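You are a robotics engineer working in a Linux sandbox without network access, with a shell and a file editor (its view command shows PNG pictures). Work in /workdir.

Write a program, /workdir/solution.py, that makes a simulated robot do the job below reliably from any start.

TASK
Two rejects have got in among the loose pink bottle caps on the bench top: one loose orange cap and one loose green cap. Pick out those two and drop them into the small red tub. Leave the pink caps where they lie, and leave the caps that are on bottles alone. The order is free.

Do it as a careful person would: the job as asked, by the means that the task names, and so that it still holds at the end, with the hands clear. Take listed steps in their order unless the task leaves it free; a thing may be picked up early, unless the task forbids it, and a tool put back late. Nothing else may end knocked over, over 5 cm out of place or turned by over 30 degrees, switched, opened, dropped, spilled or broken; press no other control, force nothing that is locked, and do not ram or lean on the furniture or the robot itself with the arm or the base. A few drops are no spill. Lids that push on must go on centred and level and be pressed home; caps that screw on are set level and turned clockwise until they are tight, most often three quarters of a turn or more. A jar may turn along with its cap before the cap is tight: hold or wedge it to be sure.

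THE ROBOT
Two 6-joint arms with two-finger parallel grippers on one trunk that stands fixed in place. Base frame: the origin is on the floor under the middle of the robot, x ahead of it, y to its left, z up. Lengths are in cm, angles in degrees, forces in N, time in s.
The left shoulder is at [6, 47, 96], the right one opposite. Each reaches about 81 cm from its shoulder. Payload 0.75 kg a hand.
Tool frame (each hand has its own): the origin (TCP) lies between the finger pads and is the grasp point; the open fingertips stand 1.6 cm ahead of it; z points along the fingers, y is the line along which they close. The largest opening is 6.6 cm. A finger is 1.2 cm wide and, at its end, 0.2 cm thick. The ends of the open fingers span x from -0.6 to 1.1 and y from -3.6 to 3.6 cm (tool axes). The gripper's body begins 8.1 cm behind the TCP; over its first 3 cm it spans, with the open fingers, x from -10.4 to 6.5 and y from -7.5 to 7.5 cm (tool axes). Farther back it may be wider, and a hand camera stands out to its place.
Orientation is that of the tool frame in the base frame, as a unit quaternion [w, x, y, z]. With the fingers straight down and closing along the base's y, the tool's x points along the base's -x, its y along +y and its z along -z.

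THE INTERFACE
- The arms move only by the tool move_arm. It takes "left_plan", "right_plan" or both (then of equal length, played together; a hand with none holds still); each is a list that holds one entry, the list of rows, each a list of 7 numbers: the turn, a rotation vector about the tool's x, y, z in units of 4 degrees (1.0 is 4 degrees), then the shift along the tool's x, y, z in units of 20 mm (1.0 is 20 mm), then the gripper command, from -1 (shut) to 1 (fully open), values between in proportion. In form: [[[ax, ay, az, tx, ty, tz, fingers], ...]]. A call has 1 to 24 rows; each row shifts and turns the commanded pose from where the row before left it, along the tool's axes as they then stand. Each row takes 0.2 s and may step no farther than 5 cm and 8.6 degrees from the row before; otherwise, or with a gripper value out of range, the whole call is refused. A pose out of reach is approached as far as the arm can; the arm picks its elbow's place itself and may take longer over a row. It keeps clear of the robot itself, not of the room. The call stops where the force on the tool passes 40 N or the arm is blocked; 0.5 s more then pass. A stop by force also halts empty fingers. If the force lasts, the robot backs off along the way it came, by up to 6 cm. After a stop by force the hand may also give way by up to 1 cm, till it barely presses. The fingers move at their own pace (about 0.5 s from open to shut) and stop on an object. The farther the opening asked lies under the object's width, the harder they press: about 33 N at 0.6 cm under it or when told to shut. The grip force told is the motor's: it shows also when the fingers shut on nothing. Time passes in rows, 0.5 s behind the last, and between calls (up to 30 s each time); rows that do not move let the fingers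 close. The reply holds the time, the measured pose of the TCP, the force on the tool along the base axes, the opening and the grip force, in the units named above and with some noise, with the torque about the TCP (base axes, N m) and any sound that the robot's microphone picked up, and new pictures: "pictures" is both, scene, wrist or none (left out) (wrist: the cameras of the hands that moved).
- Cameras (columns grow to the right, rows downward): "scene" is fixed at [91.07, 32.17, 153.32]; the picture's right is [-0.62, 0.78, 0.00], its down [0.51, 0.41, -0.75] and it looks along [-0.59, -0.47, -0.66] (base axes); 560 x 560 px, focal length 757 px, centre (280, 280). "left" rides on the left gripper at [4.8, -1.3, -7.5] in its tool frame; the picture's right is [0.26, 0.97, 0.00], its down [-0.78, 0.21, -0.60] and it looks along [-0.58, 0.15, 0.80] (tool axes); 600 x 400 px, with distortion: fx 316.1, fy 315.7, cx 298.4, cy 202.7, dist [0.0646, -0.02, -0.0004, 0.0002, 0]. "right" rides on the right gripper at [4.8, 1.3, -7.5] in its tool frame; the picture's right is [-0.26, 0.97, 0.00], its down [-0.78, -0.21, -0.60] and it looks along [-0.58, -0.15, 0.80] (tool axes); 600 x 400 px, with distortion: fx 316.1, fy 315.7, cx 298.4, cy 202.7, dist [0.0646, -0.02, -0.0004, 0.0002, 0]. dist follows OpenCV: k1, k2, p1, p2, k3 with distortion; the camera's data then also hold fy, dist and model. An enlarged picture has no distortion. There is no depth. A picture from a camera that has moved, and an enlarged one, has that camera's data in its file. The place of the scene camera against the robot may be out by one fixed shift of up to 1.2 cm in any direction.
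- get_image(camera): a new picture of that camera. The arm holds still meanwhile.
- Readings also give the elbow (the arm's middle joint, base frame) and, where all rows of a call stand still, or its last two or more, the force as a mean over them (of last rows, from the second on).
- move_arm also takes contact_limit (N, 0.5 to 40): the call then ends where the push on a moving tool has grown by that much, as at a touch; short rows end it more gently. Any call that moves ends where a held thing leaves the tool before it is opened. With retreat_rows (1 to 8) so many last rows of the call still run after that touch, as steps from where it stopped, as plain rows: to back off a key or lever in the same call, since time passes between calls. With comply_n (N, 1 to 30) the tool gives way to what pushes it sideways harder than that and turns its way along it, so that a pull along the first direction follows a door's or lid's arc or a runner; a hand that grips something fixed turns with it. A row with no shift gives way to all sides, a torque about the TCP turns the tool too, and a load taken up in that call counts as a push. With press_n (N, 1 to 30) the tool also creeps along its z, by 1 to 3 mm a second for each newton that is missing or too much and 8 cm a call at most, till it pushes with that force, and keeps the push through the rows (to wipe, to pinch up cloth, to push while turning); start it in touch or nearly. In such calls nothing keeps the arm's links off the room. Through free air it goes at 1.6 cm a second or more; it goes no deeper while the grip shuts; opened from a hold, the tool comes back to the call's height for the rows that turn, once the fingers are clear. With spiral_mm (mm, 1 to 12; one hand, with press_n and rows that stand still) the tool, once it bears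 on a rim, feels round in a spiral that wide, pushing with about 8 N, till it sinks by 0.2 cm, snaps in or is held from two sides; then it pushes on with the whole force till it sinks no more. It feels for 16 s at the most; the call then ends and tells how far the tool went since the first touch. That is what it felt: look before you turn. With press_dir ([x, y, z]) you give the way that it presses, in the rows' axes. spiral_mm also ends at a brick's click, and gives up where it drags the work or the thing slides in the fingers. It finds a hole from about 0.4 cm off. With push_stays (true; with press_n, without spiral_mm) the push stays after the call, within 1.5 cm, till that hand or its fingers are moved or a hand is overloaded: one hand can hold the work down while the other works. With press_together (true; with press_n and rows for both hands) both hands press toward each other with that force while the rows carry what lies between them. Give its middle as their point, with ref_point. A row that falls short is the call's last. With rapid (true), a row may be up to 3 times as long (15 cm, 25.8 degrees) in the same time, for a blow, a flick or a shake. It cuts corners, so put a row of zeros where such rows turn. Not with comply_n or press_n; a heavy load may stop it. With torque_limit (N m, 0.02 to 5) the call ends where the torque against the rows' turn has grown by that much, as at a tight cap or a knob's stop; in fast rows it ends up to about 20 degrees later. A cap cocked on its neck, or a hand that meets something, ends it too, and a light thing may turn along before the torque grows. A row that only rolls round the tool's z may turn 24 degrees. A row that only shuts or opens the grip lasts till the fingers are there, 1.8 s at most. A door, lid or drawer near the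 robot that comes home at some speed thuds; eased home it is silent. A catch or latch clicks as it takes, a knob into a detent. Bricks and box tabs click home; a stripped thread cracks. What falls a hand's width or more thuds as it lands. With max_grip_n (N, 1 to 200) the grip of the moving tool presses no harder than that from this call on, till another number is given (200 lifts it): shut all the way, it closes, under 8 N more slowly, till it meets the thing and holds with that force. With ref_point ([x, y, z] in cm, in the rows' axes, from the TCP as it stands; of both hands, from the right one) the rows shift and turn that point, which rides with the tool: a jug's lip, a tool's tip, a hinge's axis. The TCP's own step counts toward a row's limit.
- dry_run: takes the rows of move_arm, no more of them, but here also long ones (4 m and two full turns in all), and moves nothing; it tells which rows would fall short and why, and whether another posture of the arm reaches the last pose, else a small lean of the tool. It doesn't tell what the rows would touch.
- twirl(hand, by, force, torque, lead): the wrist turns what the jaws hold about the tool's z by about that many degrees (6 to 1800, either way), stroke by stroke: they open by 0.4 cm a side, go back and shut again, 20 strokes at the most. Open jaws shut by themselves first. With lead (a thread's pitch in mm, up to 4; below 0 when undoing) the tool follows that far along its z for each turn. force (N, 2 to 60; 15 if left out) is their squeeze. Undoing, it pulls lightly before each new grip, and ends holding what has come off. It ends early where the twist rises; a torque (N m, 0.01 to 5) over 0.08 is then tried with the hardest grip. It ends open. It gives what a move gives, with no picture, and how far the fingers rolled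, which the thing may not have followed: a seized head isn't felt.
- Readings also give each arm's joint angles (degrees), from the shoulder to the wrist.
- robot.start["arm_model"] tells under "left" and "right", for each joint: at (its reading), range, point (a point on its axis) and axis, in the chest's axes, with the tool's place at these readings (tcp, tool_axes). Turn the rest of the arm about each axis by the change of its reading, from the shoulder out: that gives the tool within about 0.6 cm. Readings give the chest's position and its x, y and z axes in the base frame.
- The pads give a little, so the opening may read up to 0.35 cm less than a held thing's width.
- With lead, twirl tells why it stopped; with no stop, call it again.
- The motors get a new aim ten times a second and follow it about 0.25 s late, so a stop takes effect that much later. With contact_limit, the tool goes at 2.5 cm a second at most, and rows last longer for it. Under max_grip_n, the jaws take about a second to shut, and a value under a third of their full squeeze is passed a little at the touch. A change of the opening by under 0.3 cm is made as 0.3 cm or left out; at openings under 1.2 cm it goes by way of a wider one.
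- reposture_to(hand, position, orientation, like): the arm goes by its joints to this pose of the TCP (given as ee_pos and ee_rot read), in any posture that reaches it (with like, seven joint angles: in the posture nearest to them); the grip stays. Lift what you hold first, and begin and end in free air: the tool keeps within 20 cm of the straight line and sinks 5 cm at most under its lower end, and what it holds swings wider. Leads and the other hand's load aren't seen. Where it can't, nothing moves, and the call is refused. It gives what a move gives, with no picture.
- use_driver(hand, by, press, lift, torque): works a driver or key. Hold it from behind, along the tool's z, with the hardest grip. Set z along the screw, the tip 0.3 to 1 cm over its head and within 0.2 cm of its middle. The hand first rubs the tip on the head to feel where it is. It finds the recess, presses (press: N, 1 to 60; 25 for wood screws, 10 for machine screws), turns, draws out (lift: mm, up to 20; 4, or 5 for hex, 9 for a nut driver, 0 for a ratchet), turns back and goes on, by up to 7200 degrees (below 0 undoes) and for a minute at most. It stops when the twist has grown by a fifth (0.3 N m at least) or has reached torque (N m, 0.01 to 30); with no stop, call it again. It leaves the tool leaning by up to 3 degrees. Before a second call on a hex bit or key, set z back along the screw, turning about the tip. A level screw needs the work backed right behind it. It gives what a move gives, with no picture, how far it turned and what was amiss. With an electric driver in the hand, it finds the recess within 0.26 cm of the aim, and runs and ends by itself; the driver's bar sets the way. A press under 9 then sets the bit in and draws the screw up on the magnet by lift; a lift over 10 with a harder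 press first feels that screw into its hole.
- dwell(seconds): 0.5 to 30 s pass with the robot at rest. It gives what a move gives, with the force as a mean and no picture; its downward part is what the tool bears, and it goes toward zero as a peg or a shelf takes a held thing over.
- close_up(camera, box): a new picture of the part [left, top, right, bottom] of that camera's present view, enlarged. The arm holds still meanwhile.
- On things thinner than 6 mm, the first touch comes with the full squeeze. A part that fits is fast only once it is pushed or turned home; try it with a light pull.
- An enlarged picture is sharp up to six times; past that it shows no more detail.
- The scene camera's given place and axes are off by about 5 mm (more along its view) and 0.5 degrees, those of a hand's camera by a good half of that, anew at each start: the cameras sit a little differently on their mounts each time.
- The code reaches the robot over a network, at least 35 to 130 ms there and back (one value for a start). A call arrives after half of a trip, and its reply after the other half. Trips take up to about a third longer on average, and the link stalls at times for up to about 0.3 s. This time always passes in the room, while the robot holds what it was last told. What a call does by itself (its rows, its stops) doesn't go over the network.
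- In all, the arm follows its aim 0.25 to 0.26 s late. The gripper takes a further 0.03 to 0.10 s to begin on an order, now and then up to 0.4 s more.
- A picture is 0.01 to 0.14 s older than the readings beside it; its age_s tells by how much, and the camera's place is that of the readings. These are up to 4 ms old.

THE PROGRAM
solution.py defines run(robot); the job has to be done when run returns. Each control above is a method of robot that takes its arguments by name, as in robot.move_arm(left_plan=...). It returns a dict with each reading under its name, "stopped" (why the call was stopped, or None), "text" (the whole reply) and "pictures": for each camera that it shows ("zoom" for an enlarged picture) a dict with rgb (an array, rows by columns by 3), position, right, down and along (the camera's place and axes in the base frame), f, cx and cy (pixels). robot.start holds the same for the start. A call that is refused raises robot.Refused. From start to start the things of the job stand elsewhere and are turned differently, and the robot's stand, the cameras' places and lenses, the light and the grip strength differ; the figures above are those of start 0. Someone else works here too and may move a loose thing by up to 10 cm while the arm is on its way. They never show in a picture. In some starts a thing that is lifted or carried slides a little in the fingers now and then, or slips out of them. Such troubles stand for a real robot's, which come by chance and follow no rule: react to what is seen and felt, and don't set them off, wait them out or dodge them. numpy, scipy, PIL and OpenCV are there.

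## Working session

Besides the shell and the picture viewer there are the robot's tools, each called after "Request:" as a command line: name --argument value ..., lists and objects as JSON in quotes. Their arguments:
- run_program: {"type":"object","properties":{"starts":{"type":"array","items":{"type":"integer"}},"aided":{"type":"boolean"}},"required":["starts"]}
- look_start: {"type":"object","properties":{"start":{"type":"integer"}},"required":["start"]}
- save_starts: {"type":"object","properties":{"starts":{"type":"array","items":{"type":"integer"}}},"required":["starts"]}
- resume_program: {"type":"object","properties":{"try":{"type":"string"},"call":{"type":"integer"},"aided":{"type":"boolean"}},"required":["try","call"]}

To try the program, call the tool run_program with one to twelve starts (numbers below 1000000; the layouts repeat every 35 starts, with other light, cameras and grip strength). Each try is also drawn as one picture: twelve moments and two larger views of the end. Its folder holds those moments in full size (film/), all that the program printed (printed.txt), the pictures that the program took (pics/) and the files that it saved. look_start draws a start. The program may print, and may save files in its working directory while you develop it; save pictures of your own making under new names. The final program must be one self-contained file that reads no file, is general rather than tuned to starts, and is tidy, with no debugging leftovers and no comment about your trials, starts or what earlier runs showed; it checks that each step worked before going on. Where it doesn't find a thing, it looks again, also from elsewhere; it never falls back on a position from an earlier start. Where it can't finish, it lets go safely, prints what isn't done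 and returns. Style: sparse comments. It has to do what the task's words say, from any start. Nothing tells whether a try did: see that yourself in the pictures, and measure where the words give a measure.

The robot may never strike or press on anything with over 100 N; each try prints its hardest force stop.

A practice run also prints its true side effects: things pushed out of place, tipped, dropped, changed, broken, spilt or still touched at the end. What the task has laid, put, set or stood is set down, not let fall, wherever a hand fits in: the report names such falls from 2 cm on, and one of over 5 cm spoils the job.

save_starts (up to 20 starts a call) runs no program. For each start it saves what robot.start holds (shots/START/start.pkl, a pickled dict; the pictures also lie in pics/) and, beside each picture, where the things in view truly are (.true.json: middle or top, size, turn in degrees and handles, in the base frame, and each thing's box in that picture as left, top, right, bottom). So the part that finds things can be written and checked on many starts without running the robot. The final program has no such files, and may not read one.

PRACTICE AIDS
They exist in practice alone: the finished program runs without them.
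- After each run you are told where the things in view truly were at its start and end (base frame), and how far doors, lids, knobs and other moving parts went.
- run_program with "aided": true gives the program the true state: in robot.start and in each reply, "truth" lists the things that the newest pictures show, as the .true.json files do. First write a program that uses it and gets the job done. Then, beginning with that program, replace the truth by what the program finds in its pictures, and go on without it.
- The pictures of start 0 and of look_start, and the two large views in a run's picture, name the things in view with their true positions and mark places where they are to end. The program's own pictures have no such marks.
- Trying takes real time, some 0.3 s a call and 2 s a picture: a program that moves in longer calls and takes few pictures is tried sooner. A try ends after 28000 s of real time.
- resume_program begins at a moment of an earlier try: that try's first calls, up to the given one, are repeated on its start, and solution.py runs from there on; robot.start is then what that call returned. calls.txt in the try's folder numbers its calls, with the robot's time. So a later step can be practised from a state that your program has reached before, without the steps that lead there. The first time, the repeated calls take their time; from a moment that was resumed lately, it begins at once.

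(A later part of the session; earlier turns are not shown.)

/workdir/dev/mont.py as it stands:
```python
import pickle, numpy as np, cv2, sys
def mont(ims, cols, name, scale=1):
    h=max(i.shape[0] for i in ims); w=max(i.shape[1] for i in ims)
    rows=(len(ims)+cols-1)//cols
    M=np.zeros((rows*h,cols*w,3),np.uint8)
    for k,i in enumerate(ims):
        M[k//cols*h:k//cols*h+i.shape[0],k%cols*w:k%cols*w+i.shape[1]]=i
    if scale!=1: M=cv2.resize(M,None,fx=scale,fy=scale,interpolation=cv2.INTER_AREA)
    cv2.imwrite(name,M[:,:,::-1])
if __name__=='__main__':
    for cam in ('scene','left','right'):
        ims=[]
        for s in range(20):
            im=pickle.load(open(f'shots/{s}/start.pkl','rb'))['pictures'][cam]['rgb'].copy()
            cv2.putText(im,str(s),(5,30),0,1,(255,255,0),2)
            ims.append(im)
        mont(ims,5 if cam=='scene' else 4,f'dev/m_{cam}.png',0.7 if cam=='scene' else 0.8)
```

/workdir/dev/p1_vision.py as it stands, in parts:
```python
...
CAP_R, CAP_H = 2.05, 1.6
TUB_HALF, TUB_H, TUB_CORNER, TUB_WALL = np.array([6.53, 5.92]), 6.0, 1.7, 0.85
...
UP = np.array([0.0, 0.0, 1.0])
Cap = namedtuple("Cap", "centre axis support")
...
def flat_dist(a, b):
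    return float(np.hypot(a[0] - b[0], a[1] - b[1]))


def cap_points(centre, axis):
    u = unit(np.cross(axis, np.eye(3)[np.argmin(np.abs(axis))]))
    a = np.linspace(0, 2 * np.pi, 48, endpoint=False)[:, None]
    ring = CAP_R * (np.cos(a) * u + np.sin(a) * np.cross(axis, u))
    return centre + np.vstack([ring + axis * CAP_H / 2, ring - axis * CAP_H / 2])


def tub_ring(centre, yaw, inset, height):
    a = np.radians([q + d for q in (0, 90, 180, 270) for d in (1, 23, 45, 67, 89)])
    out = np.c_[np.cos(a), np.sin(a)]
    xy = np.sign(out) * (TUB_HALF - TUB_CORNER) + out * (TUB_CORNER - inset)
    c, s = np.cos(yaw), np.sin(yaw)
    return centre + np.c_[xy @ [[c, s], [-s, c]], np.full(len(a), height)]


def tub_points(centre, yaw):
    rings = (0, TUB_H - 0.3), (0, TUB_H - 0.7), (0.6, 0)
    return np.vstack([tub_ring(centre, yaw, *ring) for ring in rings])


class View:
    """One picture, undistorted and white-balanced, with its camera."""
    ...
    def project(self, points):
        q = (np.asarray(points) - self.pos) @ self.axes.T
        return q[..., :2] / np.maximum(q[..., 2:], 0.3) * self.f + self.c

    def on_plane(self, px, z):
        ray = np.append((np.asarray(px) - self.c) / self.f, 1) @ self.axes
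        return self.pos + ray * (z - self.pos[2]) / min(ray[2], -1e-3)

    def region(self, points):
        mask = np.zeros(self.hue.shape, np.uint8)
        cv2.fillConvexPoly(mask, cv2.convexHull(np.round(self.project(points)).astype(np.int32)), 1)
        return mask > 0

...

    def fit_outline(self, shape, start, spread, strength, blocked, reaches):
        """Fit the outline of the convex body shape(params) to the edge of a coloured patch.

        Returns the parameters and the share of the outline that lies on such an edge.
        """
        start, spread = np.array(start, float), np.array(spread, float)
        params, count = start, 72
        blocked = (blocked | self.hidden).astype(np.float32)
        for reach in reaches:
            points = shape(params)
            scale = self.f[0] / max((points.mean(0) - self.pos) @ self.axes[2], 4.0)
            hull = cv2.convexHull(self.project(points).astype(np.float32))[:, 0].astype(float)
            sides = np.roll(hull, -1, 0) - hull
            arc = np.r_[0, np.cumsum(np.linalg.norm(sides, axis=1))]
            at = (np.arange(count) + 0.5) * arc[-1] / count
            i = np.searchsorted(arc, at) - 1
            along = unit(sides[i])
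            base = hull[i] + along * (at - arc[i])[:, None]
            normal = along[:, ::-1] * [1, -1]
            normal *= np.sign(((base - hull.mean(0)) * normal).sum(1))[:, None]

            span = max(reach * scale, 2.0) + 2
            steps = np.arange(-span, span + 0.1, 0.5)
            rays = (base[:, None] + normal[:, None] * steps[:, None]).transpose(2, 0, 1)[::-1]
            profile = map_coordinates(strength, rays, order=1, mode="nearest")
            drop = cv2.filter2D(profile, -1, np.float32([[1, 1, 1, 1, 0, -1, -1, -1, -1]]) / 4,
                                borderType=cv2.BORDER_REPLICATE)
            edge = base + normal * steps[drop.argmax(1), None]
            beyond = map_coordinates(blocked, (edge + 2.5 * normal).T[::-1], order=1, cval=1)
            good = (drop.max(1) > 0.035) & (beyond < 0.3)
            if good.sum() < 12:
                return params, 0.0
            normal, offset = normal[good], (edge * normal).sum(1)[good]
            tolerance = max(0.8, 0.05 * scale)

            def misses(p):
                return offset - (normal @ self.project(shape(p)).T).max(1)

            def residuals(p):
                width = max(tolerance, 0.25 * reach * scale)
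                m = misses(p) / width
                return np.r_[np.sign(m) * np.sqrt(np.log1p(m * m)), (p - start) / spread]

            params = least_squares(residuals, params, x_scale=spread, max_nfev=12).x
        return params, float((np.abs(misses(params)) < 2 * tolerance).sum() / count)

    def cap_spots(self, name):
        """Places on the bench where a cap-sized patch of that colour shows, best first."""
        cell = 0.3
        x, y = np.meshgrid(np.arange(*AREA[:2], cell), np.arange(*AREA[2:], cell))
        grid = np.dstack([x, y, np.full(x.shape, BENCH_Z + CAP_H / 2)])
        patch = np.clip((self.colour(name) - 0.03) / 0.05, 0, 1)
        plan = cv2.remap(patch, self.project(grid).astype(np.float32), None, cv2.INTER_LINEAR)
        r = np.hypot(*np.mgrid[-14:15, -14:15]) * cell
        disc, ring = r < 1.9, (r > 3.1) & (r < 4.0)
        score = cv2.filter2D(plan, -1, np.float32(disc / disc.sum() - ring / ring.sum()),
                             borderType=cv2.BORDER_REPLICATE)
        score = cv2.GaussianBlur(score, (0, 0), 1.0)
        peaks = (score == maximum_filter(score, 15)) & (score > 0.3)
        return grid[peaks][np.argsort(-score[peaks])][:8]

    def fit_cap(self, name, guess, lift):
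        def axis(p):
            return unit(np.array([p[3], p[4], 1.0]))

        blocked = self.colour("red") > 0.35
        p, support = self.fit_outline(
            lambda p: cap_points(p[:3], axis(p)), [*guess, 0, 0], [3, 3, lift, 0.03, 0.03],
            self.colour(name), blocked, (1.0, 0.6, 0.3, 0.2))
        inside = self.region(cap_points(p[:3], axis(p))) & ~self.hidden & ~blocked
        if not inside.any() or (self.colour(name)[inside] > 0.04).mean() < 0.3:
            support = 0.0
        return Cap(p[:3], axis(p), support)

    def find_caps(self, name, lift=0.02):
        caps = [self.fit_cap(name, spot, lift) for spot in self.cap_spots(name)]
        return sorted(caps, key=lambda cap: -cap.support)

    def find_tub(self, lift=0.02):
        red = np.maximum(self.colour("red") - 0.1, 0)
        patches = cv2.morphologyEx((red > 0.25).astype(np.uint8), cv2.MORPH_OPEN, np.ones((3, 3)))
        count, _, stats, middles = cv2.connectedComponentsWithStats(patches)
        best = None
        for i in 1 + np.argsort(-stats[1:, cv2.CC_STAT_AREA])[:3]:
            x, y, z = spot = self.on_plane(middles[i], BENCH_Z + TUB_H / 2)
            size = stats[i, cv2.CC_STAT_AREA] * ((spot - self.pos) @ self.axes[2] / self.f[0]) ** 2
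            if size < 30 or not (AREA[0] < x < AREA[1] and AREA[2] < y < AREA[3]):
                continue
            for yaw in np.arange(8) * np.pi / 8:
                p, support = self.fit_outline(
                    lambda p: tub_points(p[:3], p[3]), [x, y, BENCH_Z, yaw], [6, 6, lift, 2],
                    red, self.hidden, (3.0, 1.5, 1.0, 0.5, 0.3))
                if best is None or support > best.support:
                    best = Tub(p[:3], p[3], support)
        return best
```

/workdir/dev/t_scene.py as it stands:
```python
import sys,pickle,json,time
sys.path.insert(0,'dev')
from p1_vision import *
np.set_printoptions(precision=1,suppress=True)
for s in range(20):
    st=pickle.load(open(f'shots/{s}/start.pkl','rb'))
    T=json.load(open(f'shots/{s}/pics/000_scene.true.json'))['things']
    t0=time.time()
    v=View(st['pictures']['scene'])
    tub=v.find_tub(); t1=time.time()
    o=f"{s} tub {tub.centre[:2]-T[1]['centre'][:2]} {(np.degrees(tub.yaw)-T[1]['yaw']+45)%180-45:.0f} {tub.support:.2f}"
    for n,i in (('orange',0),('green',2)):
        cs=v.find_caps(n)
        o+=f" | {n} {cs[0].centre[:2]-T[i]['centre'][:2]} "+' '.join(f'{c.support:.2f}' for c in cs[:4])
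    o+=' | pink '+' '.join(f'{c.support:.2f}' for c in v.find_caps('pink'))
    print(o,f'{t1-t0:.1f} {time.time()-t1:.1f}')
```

View /workdir/dev/a.png

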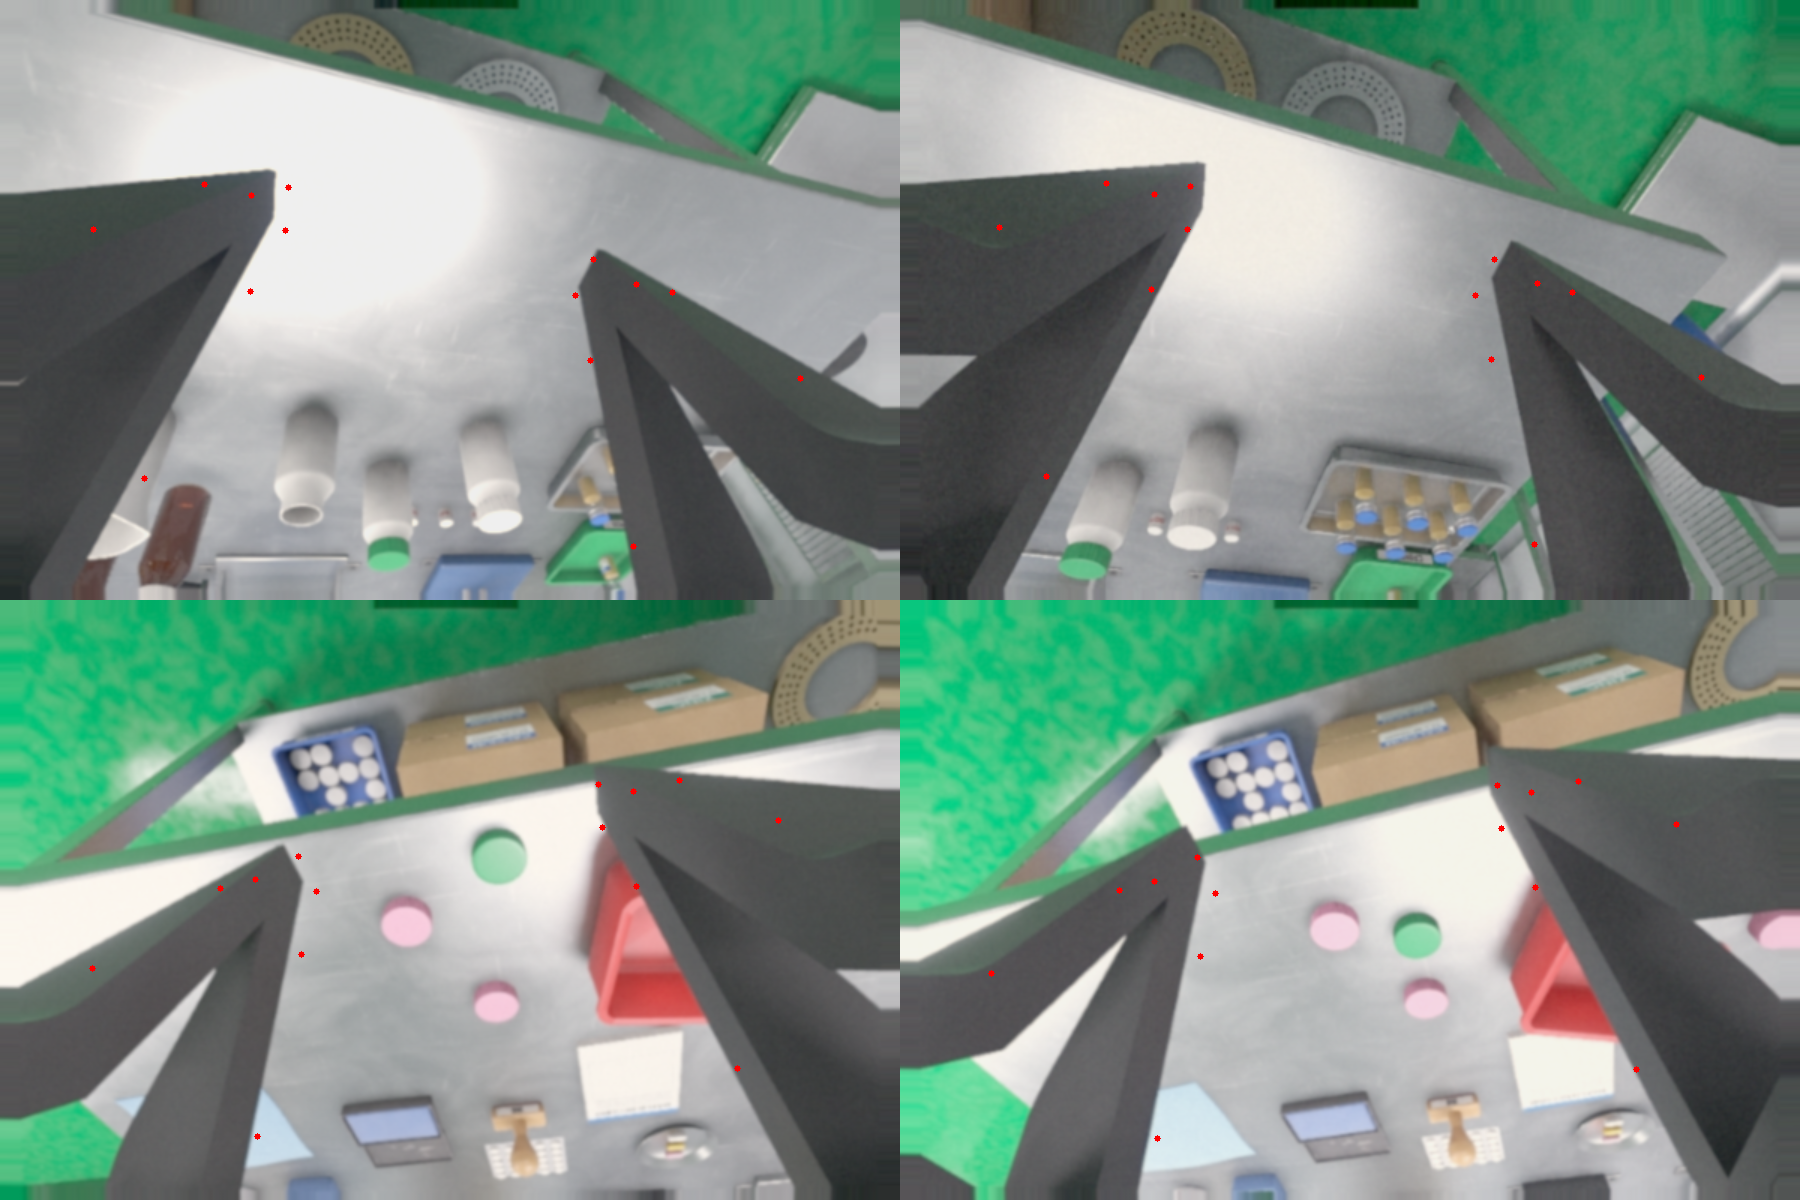

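```bash
cd /workdir; python3 - <<'E'
s=open('dev/p1_vision.py').read()
a=s.index('    def fit_outline'); b=s.index('    def cap_spots')
s=s[:a]+'''    def fit_outline(self, shape, start, spread, strength, blocked, reaches):
        """Fit the outline of the convex bodies shape(params) to the edge of a patch.

        Returns the parameters and the share of the outline that lies on that edge.
        """
        start, spread = np.array(start, float), np.array(spread, float)
        params = start
        blocked = (blocked | self.hidden).astype(np.float32)

        def outlines(p):
            return [Outline(self.project(body)) for body in shape(p)]

        for reach in reaches:
            scale = self.scale(shape(params)[0].mean(0))
            bodies = outlines(params)
            base, normal = map(np.vstack, zip(*(body.samples(72) for body in bodies)))
            outer = np.min([body.distance(base) for body in bodies], 0) > -0.1
            base, normal = base[outer], normal[outer]

            span = max(reach * scale, 2.0) + 2
            steps = np.arange(-span, span + 0.1, 0.5)
            rays = (base[:, None] + normal[:, None] * steps[:, None]).transpose(2, 0, 1)[::-1]
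            profile = map_coordinates(strength, rays, order=1, mode="nearest")
            drop = cv2.filter2D(profile, -1, np.float32([[1, 1, 1, 1, 0, -1, -1, -1, -1]]) / 4,
                                borderType=cv2.BORDER_REPLICATE)
            edge = base + normal * steps[drop.argmax(1), None]
            beyond = map_coordinates(blocked, (edge + 2.5 * normal).T[::-1], order=1, cval=1)
            edge = edge[(drop.max(1) > 0.035) & (beyond < 0.3)]
            if len(edge) < 12:
                return params, 0.0
            tolerance = max(0.6, 0.05 * scale)
            width = max(tolerance, 0.25 * reach * scale)

            def misses(p):
                return np.min([body.distance(edge) for body in outlines(p)], 0)

            def residuals(p):
                m = misses(p) / width
                return np.r_[np.sign(m) * np.sqrt(np.log1p(m * m)), (p - start) / spread]

            params = least_squares(residuals, params, x_scale=spread, max_nfev=8).x
        return params, float((np.abs(misses(params)) < 2 * tolerance).sum() / len(base))

'''+s[b:]
s=s.replace('''def tub_points(centre, yaw):
    rings = (0, TUB_H - 0.3), (0, TUB_H - 0.7), (0.6, 0)
    return np.vstack([tub_ring(centre, yaw, *ring) for ring in rings])
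''','''def tub_bodies(centre, yaw):
    lip, walls = [(0, TUB_H - 0.3), (0, TUB_H - 0.7)], [(0.45, TUB_H - 0.7), (0.6, 0)]
    return [np.vstack([tub_ring(centre, yaw, *ring) for ring in part]) for part in (lip, walls)]


def finger_bodies(opening):
    """The tapered ends of both fingers in the tool frame."""
    sections = [((-0.2, 0.8), (0.0, 0.15), 1.6), ((-1.7, 2.4), (0.55, 2.5), -3.4)]
    one = np.array([[x, opening / 2 + y, z] for xs, ys, z in sections for x in xs for y in ys])
    return [one, one * [1, -1, 1]]


class Outline:
    """The convex hull of some pixels."""

    def __init__(self, px):
        self.corners = px[cv2.convexHull(px.astype(np.float32), returnPoints=False)[:, 0]]
        sides = np.roll(self.corners, -1, 0) - self.corners
        self.lengths = np.linalg.norm(sides, axis=1) + 1e-9
        self.along = sides / self.lengths[:, None]
        self.normals = self.along[:, ::-1] * [1, -1]

    def distance(self, px):
        return (px @ self.normals.T - (self.corners * self.normals).sum(1)).max(1)

    def samples(self, count):
        arc = np.r_[0, np.cumsum(self.lengths)]
        at = (np.arange(count) + 0.5) * arc[-1] / count
        i = np.searchsorted(arc, at) - 1
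        return self.corners[i] + self.along[i] * (at - arc[i])[:, None], self.normals[i]
''')
s=s.replace('''    def on_plane(''','''    def scale(self, point):
        return self.f[0] / max((point - self.pos) @ self.axes[2], 4.0)

    def on_plane(''')
s=s.replace("lambda p: cap_points(p[:3], axis(p)),","lambda p: [cap_points(p[:3], axis(p))],").replace("tub_points(","tub_bodies(")
s=s.replace("* ((spot - self.pos) @ self.axes[2] / self.f[0]) ** 2","/ self.scale(spot) ** 2").replace("np.arange(8) * np.pi / 8","np.arange(6) * np.pi / 6")
open('dev/p1_vision.py','w').write(s)
E
python3 dev/t_scene.py | cut -d'|' -f1-3
cat > dev/p2_arm.py <<'E'


OPEN, RELEASE = 6.6, 5.0
GRIP_N = 20
TIP = np.array([0.3, 0.0, 1.6])
EASY_REACH, MAX_REACH = 54.0, 58.5

Pose = namedtuple("Pose", "pos rot")


def place(pose, points):
    return pose.pos + pose.rot.apply(points)


def in_tool(pose, points):
    return pose.rot.inv().apply(points - pose.pos)


def shifted(pose, shift):
    return Pose(pose.pos + shift, pose.rot)


def backed(pose, distance):
    return Pose(place(pose, [0, 0, -distance]), pose.rot)


def leaning(yaw, tilt):
    """Fingers down and closing level, then swung by tilt toward the heading yaw."""
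    return Rot.from_euler("ZY", [yaw, 180 - tilt], degrees=True)


def hand_points(opening):
    """Points on the fingers, and on the rest of the hand, in the tool frame."""
    def box(*spans):
        axes = [np.linspace(a, b, int(np.ceil((b - a) / 2.2)) + 1) for a, b in spans]
        return np.stack(np.meshgrid(*axes), -1).reshape(-1, 3)

    fingers = [body[:4] + t * (body[4:] - body[:4])
               for body in finger_bodies(opening) for t in np.linspace(0, 1, 9)]
    root = box((-2.4, 3.0), (opening / 2 + 0.6, opening / 2 + 2.7), (-5.6, -4.4))
    rail = box((-2.0, 2.4), (-7.5, 7.5), (-7.4, -7.4))
    plate = box((-3.5, 3.5), (-7.5, 7.5), (-9.6, -9.6))
    camera = box((4.4, 6.5), (-2.5, 2.5), (-9.0, -7.0))
    bracket = box((-11.3, -6.0), (-2.5, 2.5), (-9.6, -9.6))
    return np.vstack(fingers), np.vstack([root, root * [1, -1, 1], rail, plate, camera, bracket])


def tub_side(tub, points):
    """Level distance from the tub's outer edge, below zero inside."""
    c, s = np.cos(tub.yaw), np.sin(tub.yaw)
    q = np.abs((points[..., :2] - tub.centre[:2]) @ [[c, -s], [s, c]]) - (TUB_HALF - TUB_CORNER)
    return np.linalg.norm(np.maximum(q, 0), axis=-1) + np.minimum(q.max(-1), 0) - TUB_CORNER


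def gap(side, above):
    """Distance from an upright solid, given the distances from its side and from its top."""
    return np.hypot(np.maximum(side, 0), np.maximum(above, 0)) + np.minimum(np.maximum(side, above), 0)


class Arm:
    """Moves one hand, leading the waist, shoulder and elbow by what friction holds them back."""

    def __init__(self, robot, side):
        self.robot, self.side = robot, side
        self.sign = 1 if side == "left" else -1
        model = robot.start["arm_model"][side]
        chain = np.array([model["point"][i] for i in (1, 3, 5)] + [model["tcp"]])
        self.upper, self.fore, self.tool = np.linalg.norm(np.diff(chain, axis=0), axis=1)
        self.shoulder = robot.start["chest position"] + chain[0] @ np.array(robot.start["chest axes"])
        self.read(robot.start)
        self.command, self.opening = self.pose, OPEN
        self.leads = np.radians([[-0.15, 0.15], [-0.5, 1.5], [-0.3, 0.3]])
        self.ways = np.full(3, -1)
        self.mount = np.zeros(3)

    def read(self, reply):
        w, x, y, z = reply[self.side + "_ee_rot"]
        self.pose = Pose(np.array(reply[self.side + "_ee_pos"], float), Rot.from_quat([x, y, z, w]))
        self.width = reply[self.side + "_gripper_width"]

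    def heading(self, point):
        return np.degrees(np.arctan2(point[1] - self.shoulder[1], point[0] - self.shoulder[0]))

    def stretch(self, pose):
        return np.linalg.norm(backed(pose, self.tool).pos - self.shoulder, axis=-1)

    def joints(self, pose):
        """Waist heading, upper arm elevation and elbow bend; the tool's turn against the forearm."""
        x, y, z = wrist = backed(pose, self.tool).pos - self.shoulder
        cosine = (wrist @ wrist - self.upper ** 2 - self.fore ** 2) / (2 * self.upper * self.fore)
        bend = np.arccos(np.clip(cosine, -1, 1))
        rise = np.arctan2(self.fore * np.sin(bend), self.upper + self.fore * np.cos(bend))
        q = np.array([np.arctan2(y, x), np.arctan2(z, np.hypot(x, y)) + rise, bend])
        return q, Rot.from_euler("ZY", [q[0], q[2] - q[1]]).inv() * pose.rot

    def pose_at(self, q, wrist):
        upper, fore = Rot.from_euler("ZY", [[q[0], -q[1]], [q[0], q[2] - q[1]]])
        at = self.shoulder + upper.apply([self.upper, 0, 0]) + fore.apply([self.fore, 0, 0])
        return backed(Pose(at, fore * wrist), -self.tool)

    def send(self, commands, **options):
        """Run through the commanded poses; False if the robot stopped on the way."""
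        rows = []
        for goal in commands:
            for pose in between(self.command, goal, 4.8, 8.3):
                turn = (self.command.rot.inv() * pose.rot).as_rotvec(degrees=True) / 4
                shift = in_tool(self.command, pose.pos) / 2
                rows.append([*turn.tolist(), *shift.tolist(), 2 * self.opening / OPEN - 1])
                self.command = pose
        for i in range(0, len(rows), 24):
            reply = self.robot.move_arm(**{self.side + "_plan": [rows[i:i + 24]]}, **options)
            self.read(reply)
            self.force = reply[self.side + "_wrist_force"]  #DEV
            if reply["stopped"]:
                print("   STOP", reply["stopped"])  #DEV
                self.command, self.ways = self.pose, np.full(3, -1)
                return False
        return True

    def move(self, *goals, step=2.5):
        path = [self.pose]
        for goal in goals:
            path += between(path[-1], goal, step, 6.0)
        path[-1:] = between(path[-2], path[-1], step / 2, 3.0)
        angles, wrists = zip(*map(self.joints, path))
        q, wrist = self.joints(self.command)
        lead, wrist_lead = q - angles[0], wrists[0].inv() * wrist
        commands, mark = [], angles[0].copy()
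        for now, then, wrist in zip(angles, angles[1:] + angles[-1:], wrists):
            for j in np.flatnonzero(np.abs(then - mark) > np.radians(0.06)):
                way, mark[j] = int(then[j] > mark[j]), then[j]
                if way != self.ways[j]:
                    self.ways[j], lead[j] = way, self.leads[j, way]
            commands.append(self.pose_at(now + lead, wrist * wrist_lead))
        if not self.send(commands):
            return False
        lead = self.joints(self.command)[0] - self.joints(self.pose)[0]
        for j in np.flatnonzero(self.ways >= 0):
            self.leads[j, self.ways[j]] = np.clip(lead[j], -0.06, 0.06)
        print("   move", self.side, goals[-1].pos, "err", self.pose.pos - goals[-1].pos, "ways", self.ways, "lead", np.degrees(lead), "d %.1f" % self.stretch(self.pose), "F", self.force)  #DEV
        return True

    def grip(self, opening):
        self.opening = opening
        return self.send([self.command] * 3, max_grip_n=GRIP_N)

    def holding(self):
        return self.opening == 0 and 1.0 < self.width < 2 * CAP_R + 0.5

    def view(self):
        view = View(self.robot.get_image(camera=self.side)["pictures"][self.side])
        view.pos = view.pos + self.pose.rot.apply(self.mount)
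        dark = np.clip(1 - view.value / 255, 0, 0.75).astype(np.float32)
        fingers = finger_bodies(self.width)
        if self.opening == OPEN:
            error, support = view.fit_outline(
                lambda p: [place(self.pose, body + p) for body in fingers], np.zeros(3), [0.3] * 3,
                dark, view.value < 70, (0.9, 0.5, 0.25, 0.15))
            print("   mount", self.mount - error, "%.2f" % support)  #DEV
            if support > 0.25:
                self.mount = self.mount - error
                view.pos = view.pos - self.pose.rot.apply(error)
        for body in fingers:
            view.hidden |= view.region(place(self.pose, body))
        view.hidden = cv2.dilate(view.hidden.astype(np.uint8), np.ones((5, 5))) > 0
        return view


def between(a, b, step, turn):
    """Poses from just after a up to b, no farther apart than step (cm) and turn (degrees)."""
    shift, spin = b.pos - a.pos, (a.rot.inv() * b.rot).as_rotvec()
    count = int(max(np.linalg.norm(shift) / step, np.degrees(np.linalg.norm(spin)) / turn)) + 1
    return [Pose(a.pos + t * shift, a.rot * Rot.from_rotvec(t * spin))
            for t in np.arange(1, count + 1) / count]


Grasp = namedtuple("Grasp", "cost yaw tilt clearance")


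def grasp_pose(centre, yaw, tilt):
    rot = leaning(yaw, tilt)
    lean = rot.apply([0, 0, 1]) * [1, 1, 0]
    tip = centre + 0.4 * lean + UP * (0.3 + 0.5 * np.linalg.norm(lean) - CAP_H / 2)
    return Pose(tip - rot.apply(TIP), rot)


def plan_grasp(arm, centre, tub, others):
    """The heading and lean that reach a cap easily and keep the hand clear of its neighbours."""
    fingers, body = hand_points(OPEN)
    sight = np.linspace([4.8, 0, -7.5], [1.5, 0, 0], 6)
    hand = np.vstack([fingers, body, sight])
    swept = np.vstack([hand - [0, 0, back] for back in (0, 2, 4, 7)])
    doubt = np.tile(0.08 * np.linalg.norm(hand - TIP, axis=1), 4)
    best = None
    for turn in range(-120, 121, 10):
        for tilt in range(-15, 51, 5):
            yaw = arm.heading(centre) + turn
            pose = grasp_pose(centre, yaw, tilt)
            stretch = arm.stretch(pose)
            floor = place(pose, body)[:, 2].min() - (centre[2] - CAP_H / 2) - 0.8
            if stretch > MAX_REACH or floor < 0:
                continue
            points = place(pose, swept)
            gaps = [gap(tub_side(tub, points), points[:, 2] - tub.centre[2] - TUB_H)]
            gaps += [gap(np.linalg.norm(points[:, :2] - other[:2], axis=1) - CAP_R,
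                         points[:, 2] - other[2] - CAP_H / 2) for other in others]
            clearance = min((np.min(gaps, 0) - doubt).min(), floor)
            cost = (6 * max(0, 1.8 - clearance) ** 2 + 0.4 * max(0, stretch - EASY_REACH) ** 2
                    + (turn / 60) ** 2 + ((tilt - 20) / 25) ** 2)
            if best is None or cost < best.cost:
                best = Grasp(cost, yaw, tilt, clearance)
    return best


def plan_release(arm, tub, held):
    """The pose that brings a held cap lowest into the tub without touching it."""
    hand = np.vstack(hand_points(RELEASE))
    cap = cap_points(held.centre, held.axis)[::3]
    doubt = 0.06 * np.linalg.norm(hand - TIP, axis=1)
    heading = arm.heading(tub.centre)
    out = np.array([np.cos(np.radians(heading)), np.sin(np.radians(heading)), 0])
    spots = np.array([tub.centre + out * r + UP * z
                      for r in np.arange(-2.5, 2.1, 0.5) for z in np.arange(2, 11.1, 0.5)])
    best = None
    for turn in (-20, -10, 0, 10, 20):
        for tilt in range(10, 81, 5):
            rot = leaning(heading + turn, tilt)
            at = spots - rot.apply(held.centre)
            points, rim = at[:, None] + rot.apply(hand), at[:, None] + rot.apply(cap)
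            wall = np.abs(tub_side(tub, points) + TUB_WALL / 2) - TUB_WALL / 2
            clearance = (gap(wall, points[..., 2] - tub.centre[2] - TUB_H) - doubt).min(1)
            margin = -tub_side(tub, rim).max(1) - TUB_WALL
            fall = rim[..., 2].min(1) - tub.centre[2]
            stretch = arm.stretch(Pose(at, rot))
            cost = (np.maximum(fall, 1.3) + 0.25 * np.maximum(0, stretch - EASY_REACH) ** 2
                    + 10 * np.maximum(0, 1.0 - clearance) ** 2 + 3 * np.maximum(0, 2.0 - margin) ** 2
                    + (turn / 40) ** 2)
            cost[(stretch > MAX_REACH) | (clearance < 0.5) | (margin < 0.9)] = np.inf
            i = cost.argmin()
            if cost[i] < (best[0] if best else np.inf):
                best = cost[i], Pose(at[i], rot)
                info = turn, tilt, fall[i], stretch[i], clearance[i], margin[i]  #DEV
    if best: print("   release plan turn %d tilt %d fall %.1f d %.1f clear %.1f margin %.1f" % info, "dist %.1f" % flat_dist(arm.shoulder, tub.centre))  #DEV
    return best and best[1]
E
cat > dev/p3_job.py <<'E'


def run(robot):
    np.set_printoptions(precision=2, suppress=True)
    import pickle
    log = []
    get = robot.get_image
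    arms = [Arm(robot, "left"), Arm(robot, "right")]
    def shot(arm, tag):
        v = arm.view()
        log.append((tag, colour, arm.side, arm.pose.pos, arm.pose.rot.as_quat(), arm.width, arm.mount))
        return v
    def park(arm):
        return Pose(np.array([33, 40.0 * arm.sign, 112]), leaning(-15 * arm.sign, 10))
    for arm in arms:
        arm.move(park(arm), step=4)
    for arm, colour in zip(arms, ("orange", "green")):
        scene = View(robot.get_image(camera="scene")["pictures"]["scene"])
        tub = scene.find_tub()
        cap0 = scene.find_caps(colour)[0]
        others = [c.centre for c in scene.find_caps("pink") if c.support > 0.4]
        g = plan_grasp(arm, cap0.centre, tub, others)
        print(colour, cap0, tub, g)
        pose = grasp_pose(cap0.centre, g.yaw, g.tilt)
        look = Pose(backed(pose, 11).pos, leaning(g.yaw, g.tilt - 10))
        arm.move(shifted(look, UP * 5), look, step=3.5)
        cap = shot(arm, "look").find_caps(colour, 2)[0]
        print("look", cap, in_tool(arm.pose, cap.centre))
        for back in (4.5, 2.2, 0):
            arm.move(backed(grasp_pose(cap.centre, g.yaw, g.tilt), back), step=1.5)
            cap = shot(arm, "near%g" % back).fit_cap(colour, cap.centre, 2)
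            print("near", back, cap, in_tool(arm.pose, cap.centre))
        arm.grip(0)
        held = shot(arm, "shut").fit_cap(colour, cap.centre, 2)
        print("width", arm.width, held, in_tool(arm.pose, held.centre))
        offset = cap.centre - cap0.centre
        print("offset", offset)
        arm.move(shifted(arm.pose, UP * 9), step=2)
        held = shot(arm, "lifted").fit_cap(colour, place(arm.pose, [0.3, 0, 1.1]), 2)
        held = Cap(in_tool(arm.pose, held.centre), arm.pose.rot.inv().apply(held.axis), held.support)
        print("width", arm.width, held)
        tub = tub._replace(centre=tub.centre + offset)
        goal = plan_release(arm, tub, held)
        low = place(goal, cap_points(held.centre, held.axis))[:, 2].min()
        above = shifted(goal, UP * max(1, tub.centre[2] + TUB_H + 3 - low))
        arm.move(above, step=2) or arm.move(above, step=1)
        shot(arm, "above"); log[-1] += (tuple(tub), tuple(held))
        robot.get_image(camera="scene")
        arm.move(goal, step=1)
        shot(arm, "inside"); log[-1] += (tuple(tub), tuple(held))
        robot.get_image(camera="scene")
        arm.grip(RELEASE)
        arm.move(shifted(above, UP * 3), step=1.5) or arm.move(shifted(above, UP * 3), step=1.5)
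        arm.grip(OPEN)
        shot(arm, "after"); log[-1] += (tuple(tub), tuple(held))
        arm.move(park(arm), step=3.5) or arm.move(park(arm))
    robot.get_image(camera="scene")
    pickle.dump(log, open("log.pkl", "wb"))
E
cat dev/p1_vision.py dev/p2_arm.py dev/p3_job.py > solution.py; python3 -c "import solution"
```

```text
0 tub [-1.2 -0.7] -1 0.97 | orange [-0.9 -0.6] 1.00 | green [-1.1 -0.5] 0.93 0.32 0.32 0.22 
1 tub [-1.1 -1.5] -0 0.93 | orange [-0.9 -1.3] 1.00 0.71 0.35 0.35 | green [-1.1 -1.5] 1.00 0.38 0.38 0.38 
2 tub [-0.3  0.2] -0 1.00 | orange [-0.3  0.5] 1.00 0.32 0.32 0.24 | green [-0.1  0.6] 1.00 0.47 0.43 0.43 
3 tub [-0.9  1.1] -0 0.67 | orange [-1.1  1.1] 0.94 0.46 0.40 0.28 | green [-0.8  2.1] 0.42 0.40 0.38 0.35 
4 tub [ 1.  -0.3] -0 0.51 | orange [1. 0.] 1.00 0.36 0.32 0.24 | green [ 1.  -0.2] 1.00 0.40 0.35 0.35 
5 tub [0.7 1.4] -0 0.71 | orange [1.3 1.2] 0.94 | green [1.3 1.9] 1.00 0.33 0.33 0.33 
6 tub [ 1.7 -0.2] 0 0.96 | orange [ 2.  -0.2] 1.00 0.42 0.36 | green [1.8 0. ] 0.76 0.35 0.33 0.32 
7 tub [0.2 0.2] -0 0.62 | orange [0.2 0.4] 0.96 | green [0.3 0.3] 0.78 0.31 0.29 0.14 
8 tub [ 0.2 -0.9] 1 0.76 | orange [ 0.5 -1. ] 0.65 0.21 | green [ 0.6 -0.4] 0.79 0.31 0.31 0.24 
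9 tub [0.6 0.6] 0 1.00 | orange [0.8 0.4] 1.00 0.00 | green [0.6 0.6] 1.00 0.38 0.21 0.19 
10 tub [ 1.2 -0.6] 1 0.75 | orange [ 1.4 -0.8] 1.00 0.14 | green [ 1.1 -0.7] 0.74 0.29 0.26 0.17 
11 tub [-0.7  0.7] 0 1.00 | orange [-0.4  0.7] 1.00 0.64 0.46 | green [-0.7  0.7] 0.82 0.38 0.38 0.35 
12 tub [0.7 0.2] 0 0.89 | orange [1. 0.] 0.96 | green [1.1 0.3] 1.00 0.35 0.33 0.33 
13 tub [-0.7 -0.1] 0 1.00 | orange [-0.5 -0.2] 1.00 0.38 0.36 0.32 | green [-0.7 -0.1] 1.00 0.50 0.40 0.26 
14 tub [-0.1 -0.6] -0 0.64 | orange [-0.1 -0.6] 0.78 0.32 0.31 0.19 | green [-0.1 -0.6] 1.00 0.33 0.33 0.26 
15 tub [-0.2 -1. ] -0 0.84 | orange [ 0.  -1.2] 0.97 0.40 0.22 0.11 | green [ 0.  -1.1] 0.82 0.38 0.31 0.29 
16 tub [0.2 0.5] -0 0.92 | orange [0.2 0.3] 1.00 0.25 0.18 0.17 | green [0.  0.5] 1.00 0.33 0.33 0.25 
17 tub [ 1.1 -0.3] 0 0.57 | orange [ 1.3 -0.1] 1.00 | green [ 1.3 -0.1] 1.00 0.33 0.21 0.19 
18 tub [-1.2  0.6] 90 0.47 | orange [-1.3  1.3] 0.78 0.15 0.15 | green [-1.1  1.1] 1.00 0.33 0.28 0.22 
19 tub [1.  0.6] -1 0.99 | orange [1.2 0.5] 1.00 | green [1.  1.1] 1.00 0.32 0.29 0.17 
```

Request:
run_program --starts '[8,0]' --aided true

```text
start 8: the program ran to its end; ended at 61 s after 51 calls; force stops 0; side effects: none; picture: runs/004_start8/film.png
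truly, at the start (base frame, cm): spare cap middle [49.1, 11.7, 88.8], turned -65.0 degrees; cup middle [50.6, -0.1, 91.0], turned 0.0 degrees; spare cap middle [45.5, -18.7, 88.8], turned 70.0 degrees; spare cap middle [51.0, 18.0, 88.8], turned -90.0 degrees; spare cap middle [51.0, -28.0, 88.8], turned -90.0 degrees; spare cap middle [61.0, 9.0, 88.8], turned -90.0 degrees; spare cap middle [61.0, 20.0, 88.8], turned -90.0 degrees; spare cap middle [62.0, -22.0, 88.8], turned -90.0 degrees
truly, at the end (base frame, cm): spare cap middle [54.3, -2.5, 89.2], turned -31.0 degrees; cup middle [50.6, -0.1, 91.0], turned 0.0 degrees; spare cap middle [52.5, 2.0, 89.2], turned 83.0 degrees; spare cap middle [51.0, -28.0, 88.8], turned -90.0 degrees; spare cap middle [51.0, 18.0, 88.8], turned -90.0 degrees; spare cap middle [62.0, -22.0, 88.8], turned -90.0 degrees; spare cap middle [61.0, 20.0, 88.8], turned -90.0 degrees
r [-0.32  0.21  0.26] ways [1 1 1] lead [-0.67  0.8   0.1 ] d 43.0 F [10.3, -3.8, 2.3]
green Cap(centre=array([ 46.15, -19.09,  88.8 ]), axis=array([-0.05, -0.04,  1.  ]), support=0.7638888888888888) Tub(centre=array([50.78, -0.94, 88.  ]), yaw=np.float64(0.015957349201270923), support=0.7948717948717948) Grasp(cost=0.0, yaw=np.float64(34.796005788231426), tilt=20, clearance=np.float64(3.5236497397259825))
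   move right [ 42.95 -21.31 100.41] err [ 0.22 -0.2   0.22] ways [1 0 1] lead [ 0.46 -0.7   0.13] d 48.1 F [1.7, 0.4, 5.9]
   mount [0.23 0.24 0.15] 0.38
look Cap(centre=array([ 45.4 , -20.4 ,  87.67]), axis=array([-0.01,  0.03,  1.  ]), support=1.0) [-0.08 -0.31 13.2 ]
   move right [ 44.03 -21.35  93.17] err [-0.26  0.43 -0.01] ways [0 0 1] lead [-0.03 -0.57  0.31] d 42.3 F [1.3, 1.4, 5.8]
   mount [0.23 0.26 0.2 ] 0.39
near 4.5 Cap(centre=array([ 45.43, -19.46,  87.69]), axis=array([0.02, 0.06, 1.  ]), support=1.0) [-0.21  0.23  5.89]
   move right [ 44.7  -19.96  91.03] err [-0.21  0.11 -0.03] ways [1 0 0] lead [ 0.19 -0.64 -0.41] d 42.6 F [-10.9, -7.8, 2.0]
   mount [0.24 0.24 0.19] 0.38
near 2.2 Cap(centre=array([ 45.49, -19.29,  87.86]), axis=array([0.03, 0.07, 1.  ]), support=1.0) [-0.01 -0.12  3.34]
   move right [ 45.39 -19.37  89.14] err [0.   0.09 0.41] ways [0 0 0] lead [-0.15 -1.15 -0.46] d 43.0 F [-16.7, -9.1, 8.3]
   mount [0.24 0.24 0.25] 0.39
near 0 Cap(centre=array([ 45.57, -19.15,  87.87]), axis=array([0.03, 0.07, 1.  ]), support=1.0) [0.39 0.   1.65]
width 4.03 Cap(centre=array([ 45.91, -19.43,  87.86]), axis=array([0.03, 0.06, 1.  ]), support=0.7361111111111112) [ 0.51 -0.06  1.51]
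offset [-0.58 -0.07 -0.93]
   move right [ 45.82 -19.41  98.45] err [-0.12 -0.05 -0.98] ways [0 1 0] lead [ 0.21  1.62 -0.64] d 46.3 F [0.8, 1.6, -8.7]
width 4.03 Cap(centre=array([ 0.46, -0.07,  1.52]), axis=array([-0.41,  0.03, -0.91]), support=0.7638888888888888)
   release plan turn 0 tilt 40 fall 4.2 d 53.0 clear 0.9 margin 2.2 dist 63.8
   move right [50.41 -0.69 98.86] err [-0.01 -0.18 -0.78] ways [1 0 0] lead [ 0.23 -0.56 -0.6 ] d 54.5 F [-14.1, -15.7, -1.8]
   move right [50.41 -0.69 94.03] err [-0.07  0.17 -0.02] ways [1 0 1] lead [ 0.13 -0.43  0.47] d 53.1 F [1.2, 2.8, 6.0]
   move right [ 50.41  -0.69 101.86] err [ 0.06  0.2  -0.48] ways [0 1 0] lead [ 0.15  2.15 -0.58] d 55.5 F [1.8, 1.4, -8.1]
   mount [0.16 0.25 0.08] 0.40
   move right [ 33. -40. 112.] err [-0.42 -0.13  0.15] ways [0 1 1] lead [ 0.57  0.67 -0.55] d 42.9 F [7.8, 3.7, 1.1]

start 0: the program ran to its end; ended at 57 s after 51 calls; force stops 0; side effects: none; picture: runs/004_start0/film.png
truly, at the start (base frame, cm): spare cap middle [49.2, 7.4, 88.8], turned 94.0 degrees; cup middle [65.1, -3.6, 91.0], turned -170.0 degrees; spare cap middle [50.4, -8.9, 88.8], turned -137.0 degrees; spare cap middle [56.0, -28.0, 88.8], turned -90.0 degrees; spare cap middle [56.0, 18.0, 88.8], turned -90.0 degrees; spare cap middle [67.0, -22.0, 88.8], turned -90.0 degrees
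truly, at the end (base frame, cm): spare cap middle [65.9, -3.5, 89.2], turned 100.0 degrees; cup middle [65.1, -3.6, 91.0], turned -170.0 degrees; spare cap middle [69.3, -6.4, 90.4], turned 174.0 degrees; spare cap middle [66.0, 9.0, 88.8], turned -90.0 degrees; spare cap middle [56.0, 18.0, 88.8], turned -90.0 degrees; spare cap middle [67.0, -22.0, 88.8], turned -90.0 degrees; record pad middle [82.5, -9.0, 88.4], turned -87.0 degrees; spare cap middle [56.0, -28.0, 88.8], turned -90.0 degrees; rubber stamp middle [87.0, -22.0, 91.9], turned -90.0 degrees; sample tablet middle [95.8, -3.0, 88.7], turned -90.0 degrees; sample tablet middle [98.0, -3.0, 88.7], turned -90.0 degrees; sample dish middle [98.0, -3.0, 88.7], turned -90.0 degrees; sample tablet middle [100.2, -3.0, 88.7], turned -90.0 degrees
r [ 27.45 -39.05  -8.83] ways [1 1 0] lead [25.74 60.78 32.21] d 53.3 F [21.9, -13.6, -4.0]
green Cap(centre=array([49.23, -9.49, 88.8 ]), axis=array([-0.,  0.,  1.]), support=0.6805555555555556) Tub(centre=array([63.93, -4.32, 88.01]), yaw=np.float64(0.15743957370678352), support=0.9090909090909091) Grasp(cost=0.0, yaw=np.float64(40.93654204159163), tilt=20, clearance=np.float64(4.385711409398977))
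   move right [ 46.29 -12.04 100.41] err [ 0.19 -0.15  1.4 ] ways [1 1 1] lead [ 0.33 -0.28  0.92] d 55.6 F [2.4, 1.1, 5.5]
   mount [-0.14  0.1   0.7 ] 0.36
look Cap(centre=array([51.05, -9.74, 87.8 ]), axis=array([-0.02, -0.01,  1.  ]), support=1.0) [-2.18 -1.07 14.74]
   move right [ 49.79 -10.83  93.3 ] err [-0.32  0.17 -0.23] ways [0 0 1] lead [-0.18 -0.49  0.56] d 52.4 F [0.6, 2.4, 5.7]
   mount [-0.11  0.13  0.74] 0.41
near 4.5 Cap(centre=array([50.51, -9.12, 88.06]), axis=array([-0.  ,  0.03,  1.  ]), support=1.0) [-0.    0.49  5.32]
   move right [49.85 -9.7  91.4 ] err [-0.08  0.18  0.03] ways [1 0 0] lead [ 0.13 -0.41 -0.12] d 52.7 F [-14.7, -12.6, 0.0]
   mount [-0.1   0.12  0.73] 0.40
near 2.2 Cap(centre=array([50.45, -9.07, 88.12]), axis=array([0.  , 0.03, 1.  ]), support=1.0) [ 0.38 -0.11  3.39]
   move right [50.35 -9.16 89.4 ] err [-0.    0.03  0.24] ways [0 0 0] lead [-0.25 -0.76 -0.37] d 52.8 F [-11.8, -9.7, 4.3]
   mount [-0.1   0.12  0.86] 0.40
near 0 Cap(centre=array([50.44, -8.95, 88.03]), axis=array([0.  , 0.03, 1.  ]), support=0.9861111111111112) [0.39 0.08 1.57]
width 3.98 Cap(centre=array([50.55, -9.11, 88.07]), axis=array([0.01, 0.04, 1.  ]), support=0.7361111111111112) [ 0.49 -0.    1.44]
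offset [ 1.21  0.54 -0.76]
   move right [50.52 -9.14 98.59] err [ 0.07  0.14 -2.5 ] ways [0 1 0] lead [-0.09  2.43  0.38] d 55.8 F [1.2, 1.0, -8.2]
width 3.98 Cap(centre=array([ 0.37, -0.01,  1.49]), axis=array([-0.38,  0.02, -0.93]), support=0.7361111111111112)
   release plan turn 0 tilt 60 fall 5.1 d 54.7 clear 0.8 margin 2.4 dist 73.3
   move right [63.43 -5.01 99.21] err [-0.17 -0.06 -1.01] ways [0 0 0] lead [-0.12 -0.26  0.21] d 55.4 F [-18.3, -12.3, 0.5]
   move right [63.43 -5.01 95.32] err [0.22 0.03 0.31] ways [0 0 1] lead [-0.12 -0.14  1.03] d 54.8 F [2.6, 1.6, 5.9]
   move right [ 63.43  -5.01 102.21] err [ 0.16  0.11 -0.05] ways [0 1 0] lead [-0.02  2.64  0.02] d 56.2 F [1.0, 1.7, -8.4]
   mount [-0.12  0.12  0.79] 0.38
   move right [ 33. -40. 112.] err [-0.22 -0.1   0.46] ways [0 1 1] lead [0.12 0.96 0.28] d 43.0 F [10.8, 4.0, 6.1]
```

```bash
cd /workdir; head -28 runs/004_start0/printed.txt | cut -c1-330; python3 - <<'E'
import sys,glob,cv2
sys.path.insert(0,'dev')
from mont import mont
fs=[f for f in sorted(glob.glob('runs/004_start0/pics/*.png')) if 'scene' not in f and '000' not in f.split('/')[-1]]
mont([cv2.imread(f)[:,:,::-1] for f in fs],4,'dev/a.png',0.7)
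E
```

```text
   move left [ 33.  40. 112.] err [-0.19  0.23  0.32] ways [1 1 1] lead [-0.81  0.62  0.09] d 43.1 F [11.3, -3.2, 10.6]
   move right [ 33. -40. 112.] err [-0.34 -0.1   0.23] ways [0 1 1] lead [0.27 0.7  0.04] d 43.1 F [11.5, 4.4, 9.0]
orange Cap(centre=array([48.31,  6.81, 88.8 ]), axis=array([-0.01, -0.01,  1.  ]), support=1.0) Tub(centre=array([63.91, -4.32, 88.02]), yaw=np.float64(3.301842921202679), support=0.948051948051948) Grasp(cost=0.0, yaw=np.float64(-43.53238514471458), tilt=20, clearance=np.float64(4.385711409398977))
   move left [ 45.49   9.49 100.41] err [0.19 0.28 0.41] ways [0 1 1] lead [-0.36  0.68  0.99] d 56.6 F [11.7, -11.2, 6.8]
   mount [ 0.22 -0.04 -0.21] 0.33
look Cap(centre=array([49.26,  7.27, 88.35]), axis=array([ 0., -0.,  1.]), support=1.0) [-2.12  0.52 13.03]
   move left [48.05  8.42 93.86] err [-0.57 -0.53 -0.92] ways [1 0 1] lead [-0.08  0.32  0.78] d 52.9 F [8.2, -7.7, 4.5]
   mount [ 0.18 -0.07 -0.42] 0.35
near 4.5 Cap(centre=array([49.11,  7.29, 88.45]), axis=array([-0.03, -0.01,  1.  ]), support=0.9583333333333334) [-0.02  0.72  4.76]
   move left [48.47  7.9  91.79] err [ 0.11 -0.24  1.07] ways [1 0 0] lead [ 0.05 -0.59 -0.14] d 53.0 F [-9.0, 6.2, 1.6]
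   mount [ 0.15 -0.07 -0.49] 0.36
near 2.2 Cap(centre=array([49.12,  7.36, 88.46]), axis=array([-0.03, -0.02,  1.  ]), support=0.9583333333333334) [1.05 0.15 4.32]
   move left [49.03  7.45 89.73] err [-0.15  0.12  0.09] ways [1 0 0] lead [ 0.12 -1.01 -0.68] d 53.0 F [-17.3, 14.1, 2.7]
   mount [ 0.18 -0.09 -0.49] 0.33
near 0 Cap(centre=array([49.  ,  7.29, 88.39]), axis=array([-0.04, -0.01,  1.  ]), support=0.9305555555555556) [ 0.23 -0.13  1.44]
width 4.02 Cap(centre=array([49.04,  7.94, 88.63]), axis=array([0.  , 0.05, 1.  ]), support=0.5555555555555556) [0.62 0.1  0.96]
offset [ 0.69  0.49 -0.41]
   move left [49.16  7.7  98.75] err [-0.02 -0.17 -1.38] ways [1 1 0] lead [-0.12  1.87 -0.64] d 55.8 F [-2.5, 0.8, -8.1]
width 4.02 Cap(centre=array([ 0.32, -0.03,  1.27]), axis=array([-0.33, -0.03, -0.94]), support=0.5416666666666666)
   release plan turn 0 tilt 80 fall 6.8 d 55.4 clear 1.1 margin 1.9 dist 77.6
   move left [62.58 -2.05 99.31] err [-0.13 -0.13 -0.97] ways [1 0 0] lead [ 0.11 -0.46 -0.5 ] d 55.7 F [-22.1, 15.4, 1.2]
   move left [62.58 -2.05 97.14] err [-0.03  0.02 -0.22] ways [1 0 1] lead [ 0.09 -0.35  0.49] d 55.3 F [4.5, -5.3, 6.2]
   move left [ 62.58  -2.05 102.31] err [ 0.22  0.13 -0.35] ways [1 1 0] lead [-0.05  2.27 -0.2 ] d 56.1 F [-3.5, 2.0, -8.0]
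   mount [ 0.17 -0.08 -0.48] 0.35
   move left [ 33.  40. 112.] err [ 27.45 -39.05  -8.83] ways [1 1 0] lead [25.74 60.78 32.21] d 53.3 F [21.9, -13.6, -4.0]
green Cap(centre=array([49.23, -9.49, 88.8 ]), axis=array([-0.,  0.,  1.]), support=0.6805555555555556) Tub(centre=array([63.93, -4.32, 88.01]), yaw=np.float64(0.15743957370678352), support=0.9090909090909091) Grasp(cost=0.0, yaw=np.float64(40.93654204159163), tilt=20, clearance=np.float64(4.385711409398977))
   move right [ 46.29 -12.04 100.41] err [ 0.19 -0.15  1.4 ] ways [1 1 1] lead [ 0.33 -0.28  0.92] d 55.6 F [2.4, 1.1, 5.5]
   mount [-0.14  0.1   0.7 ] 0.36
```

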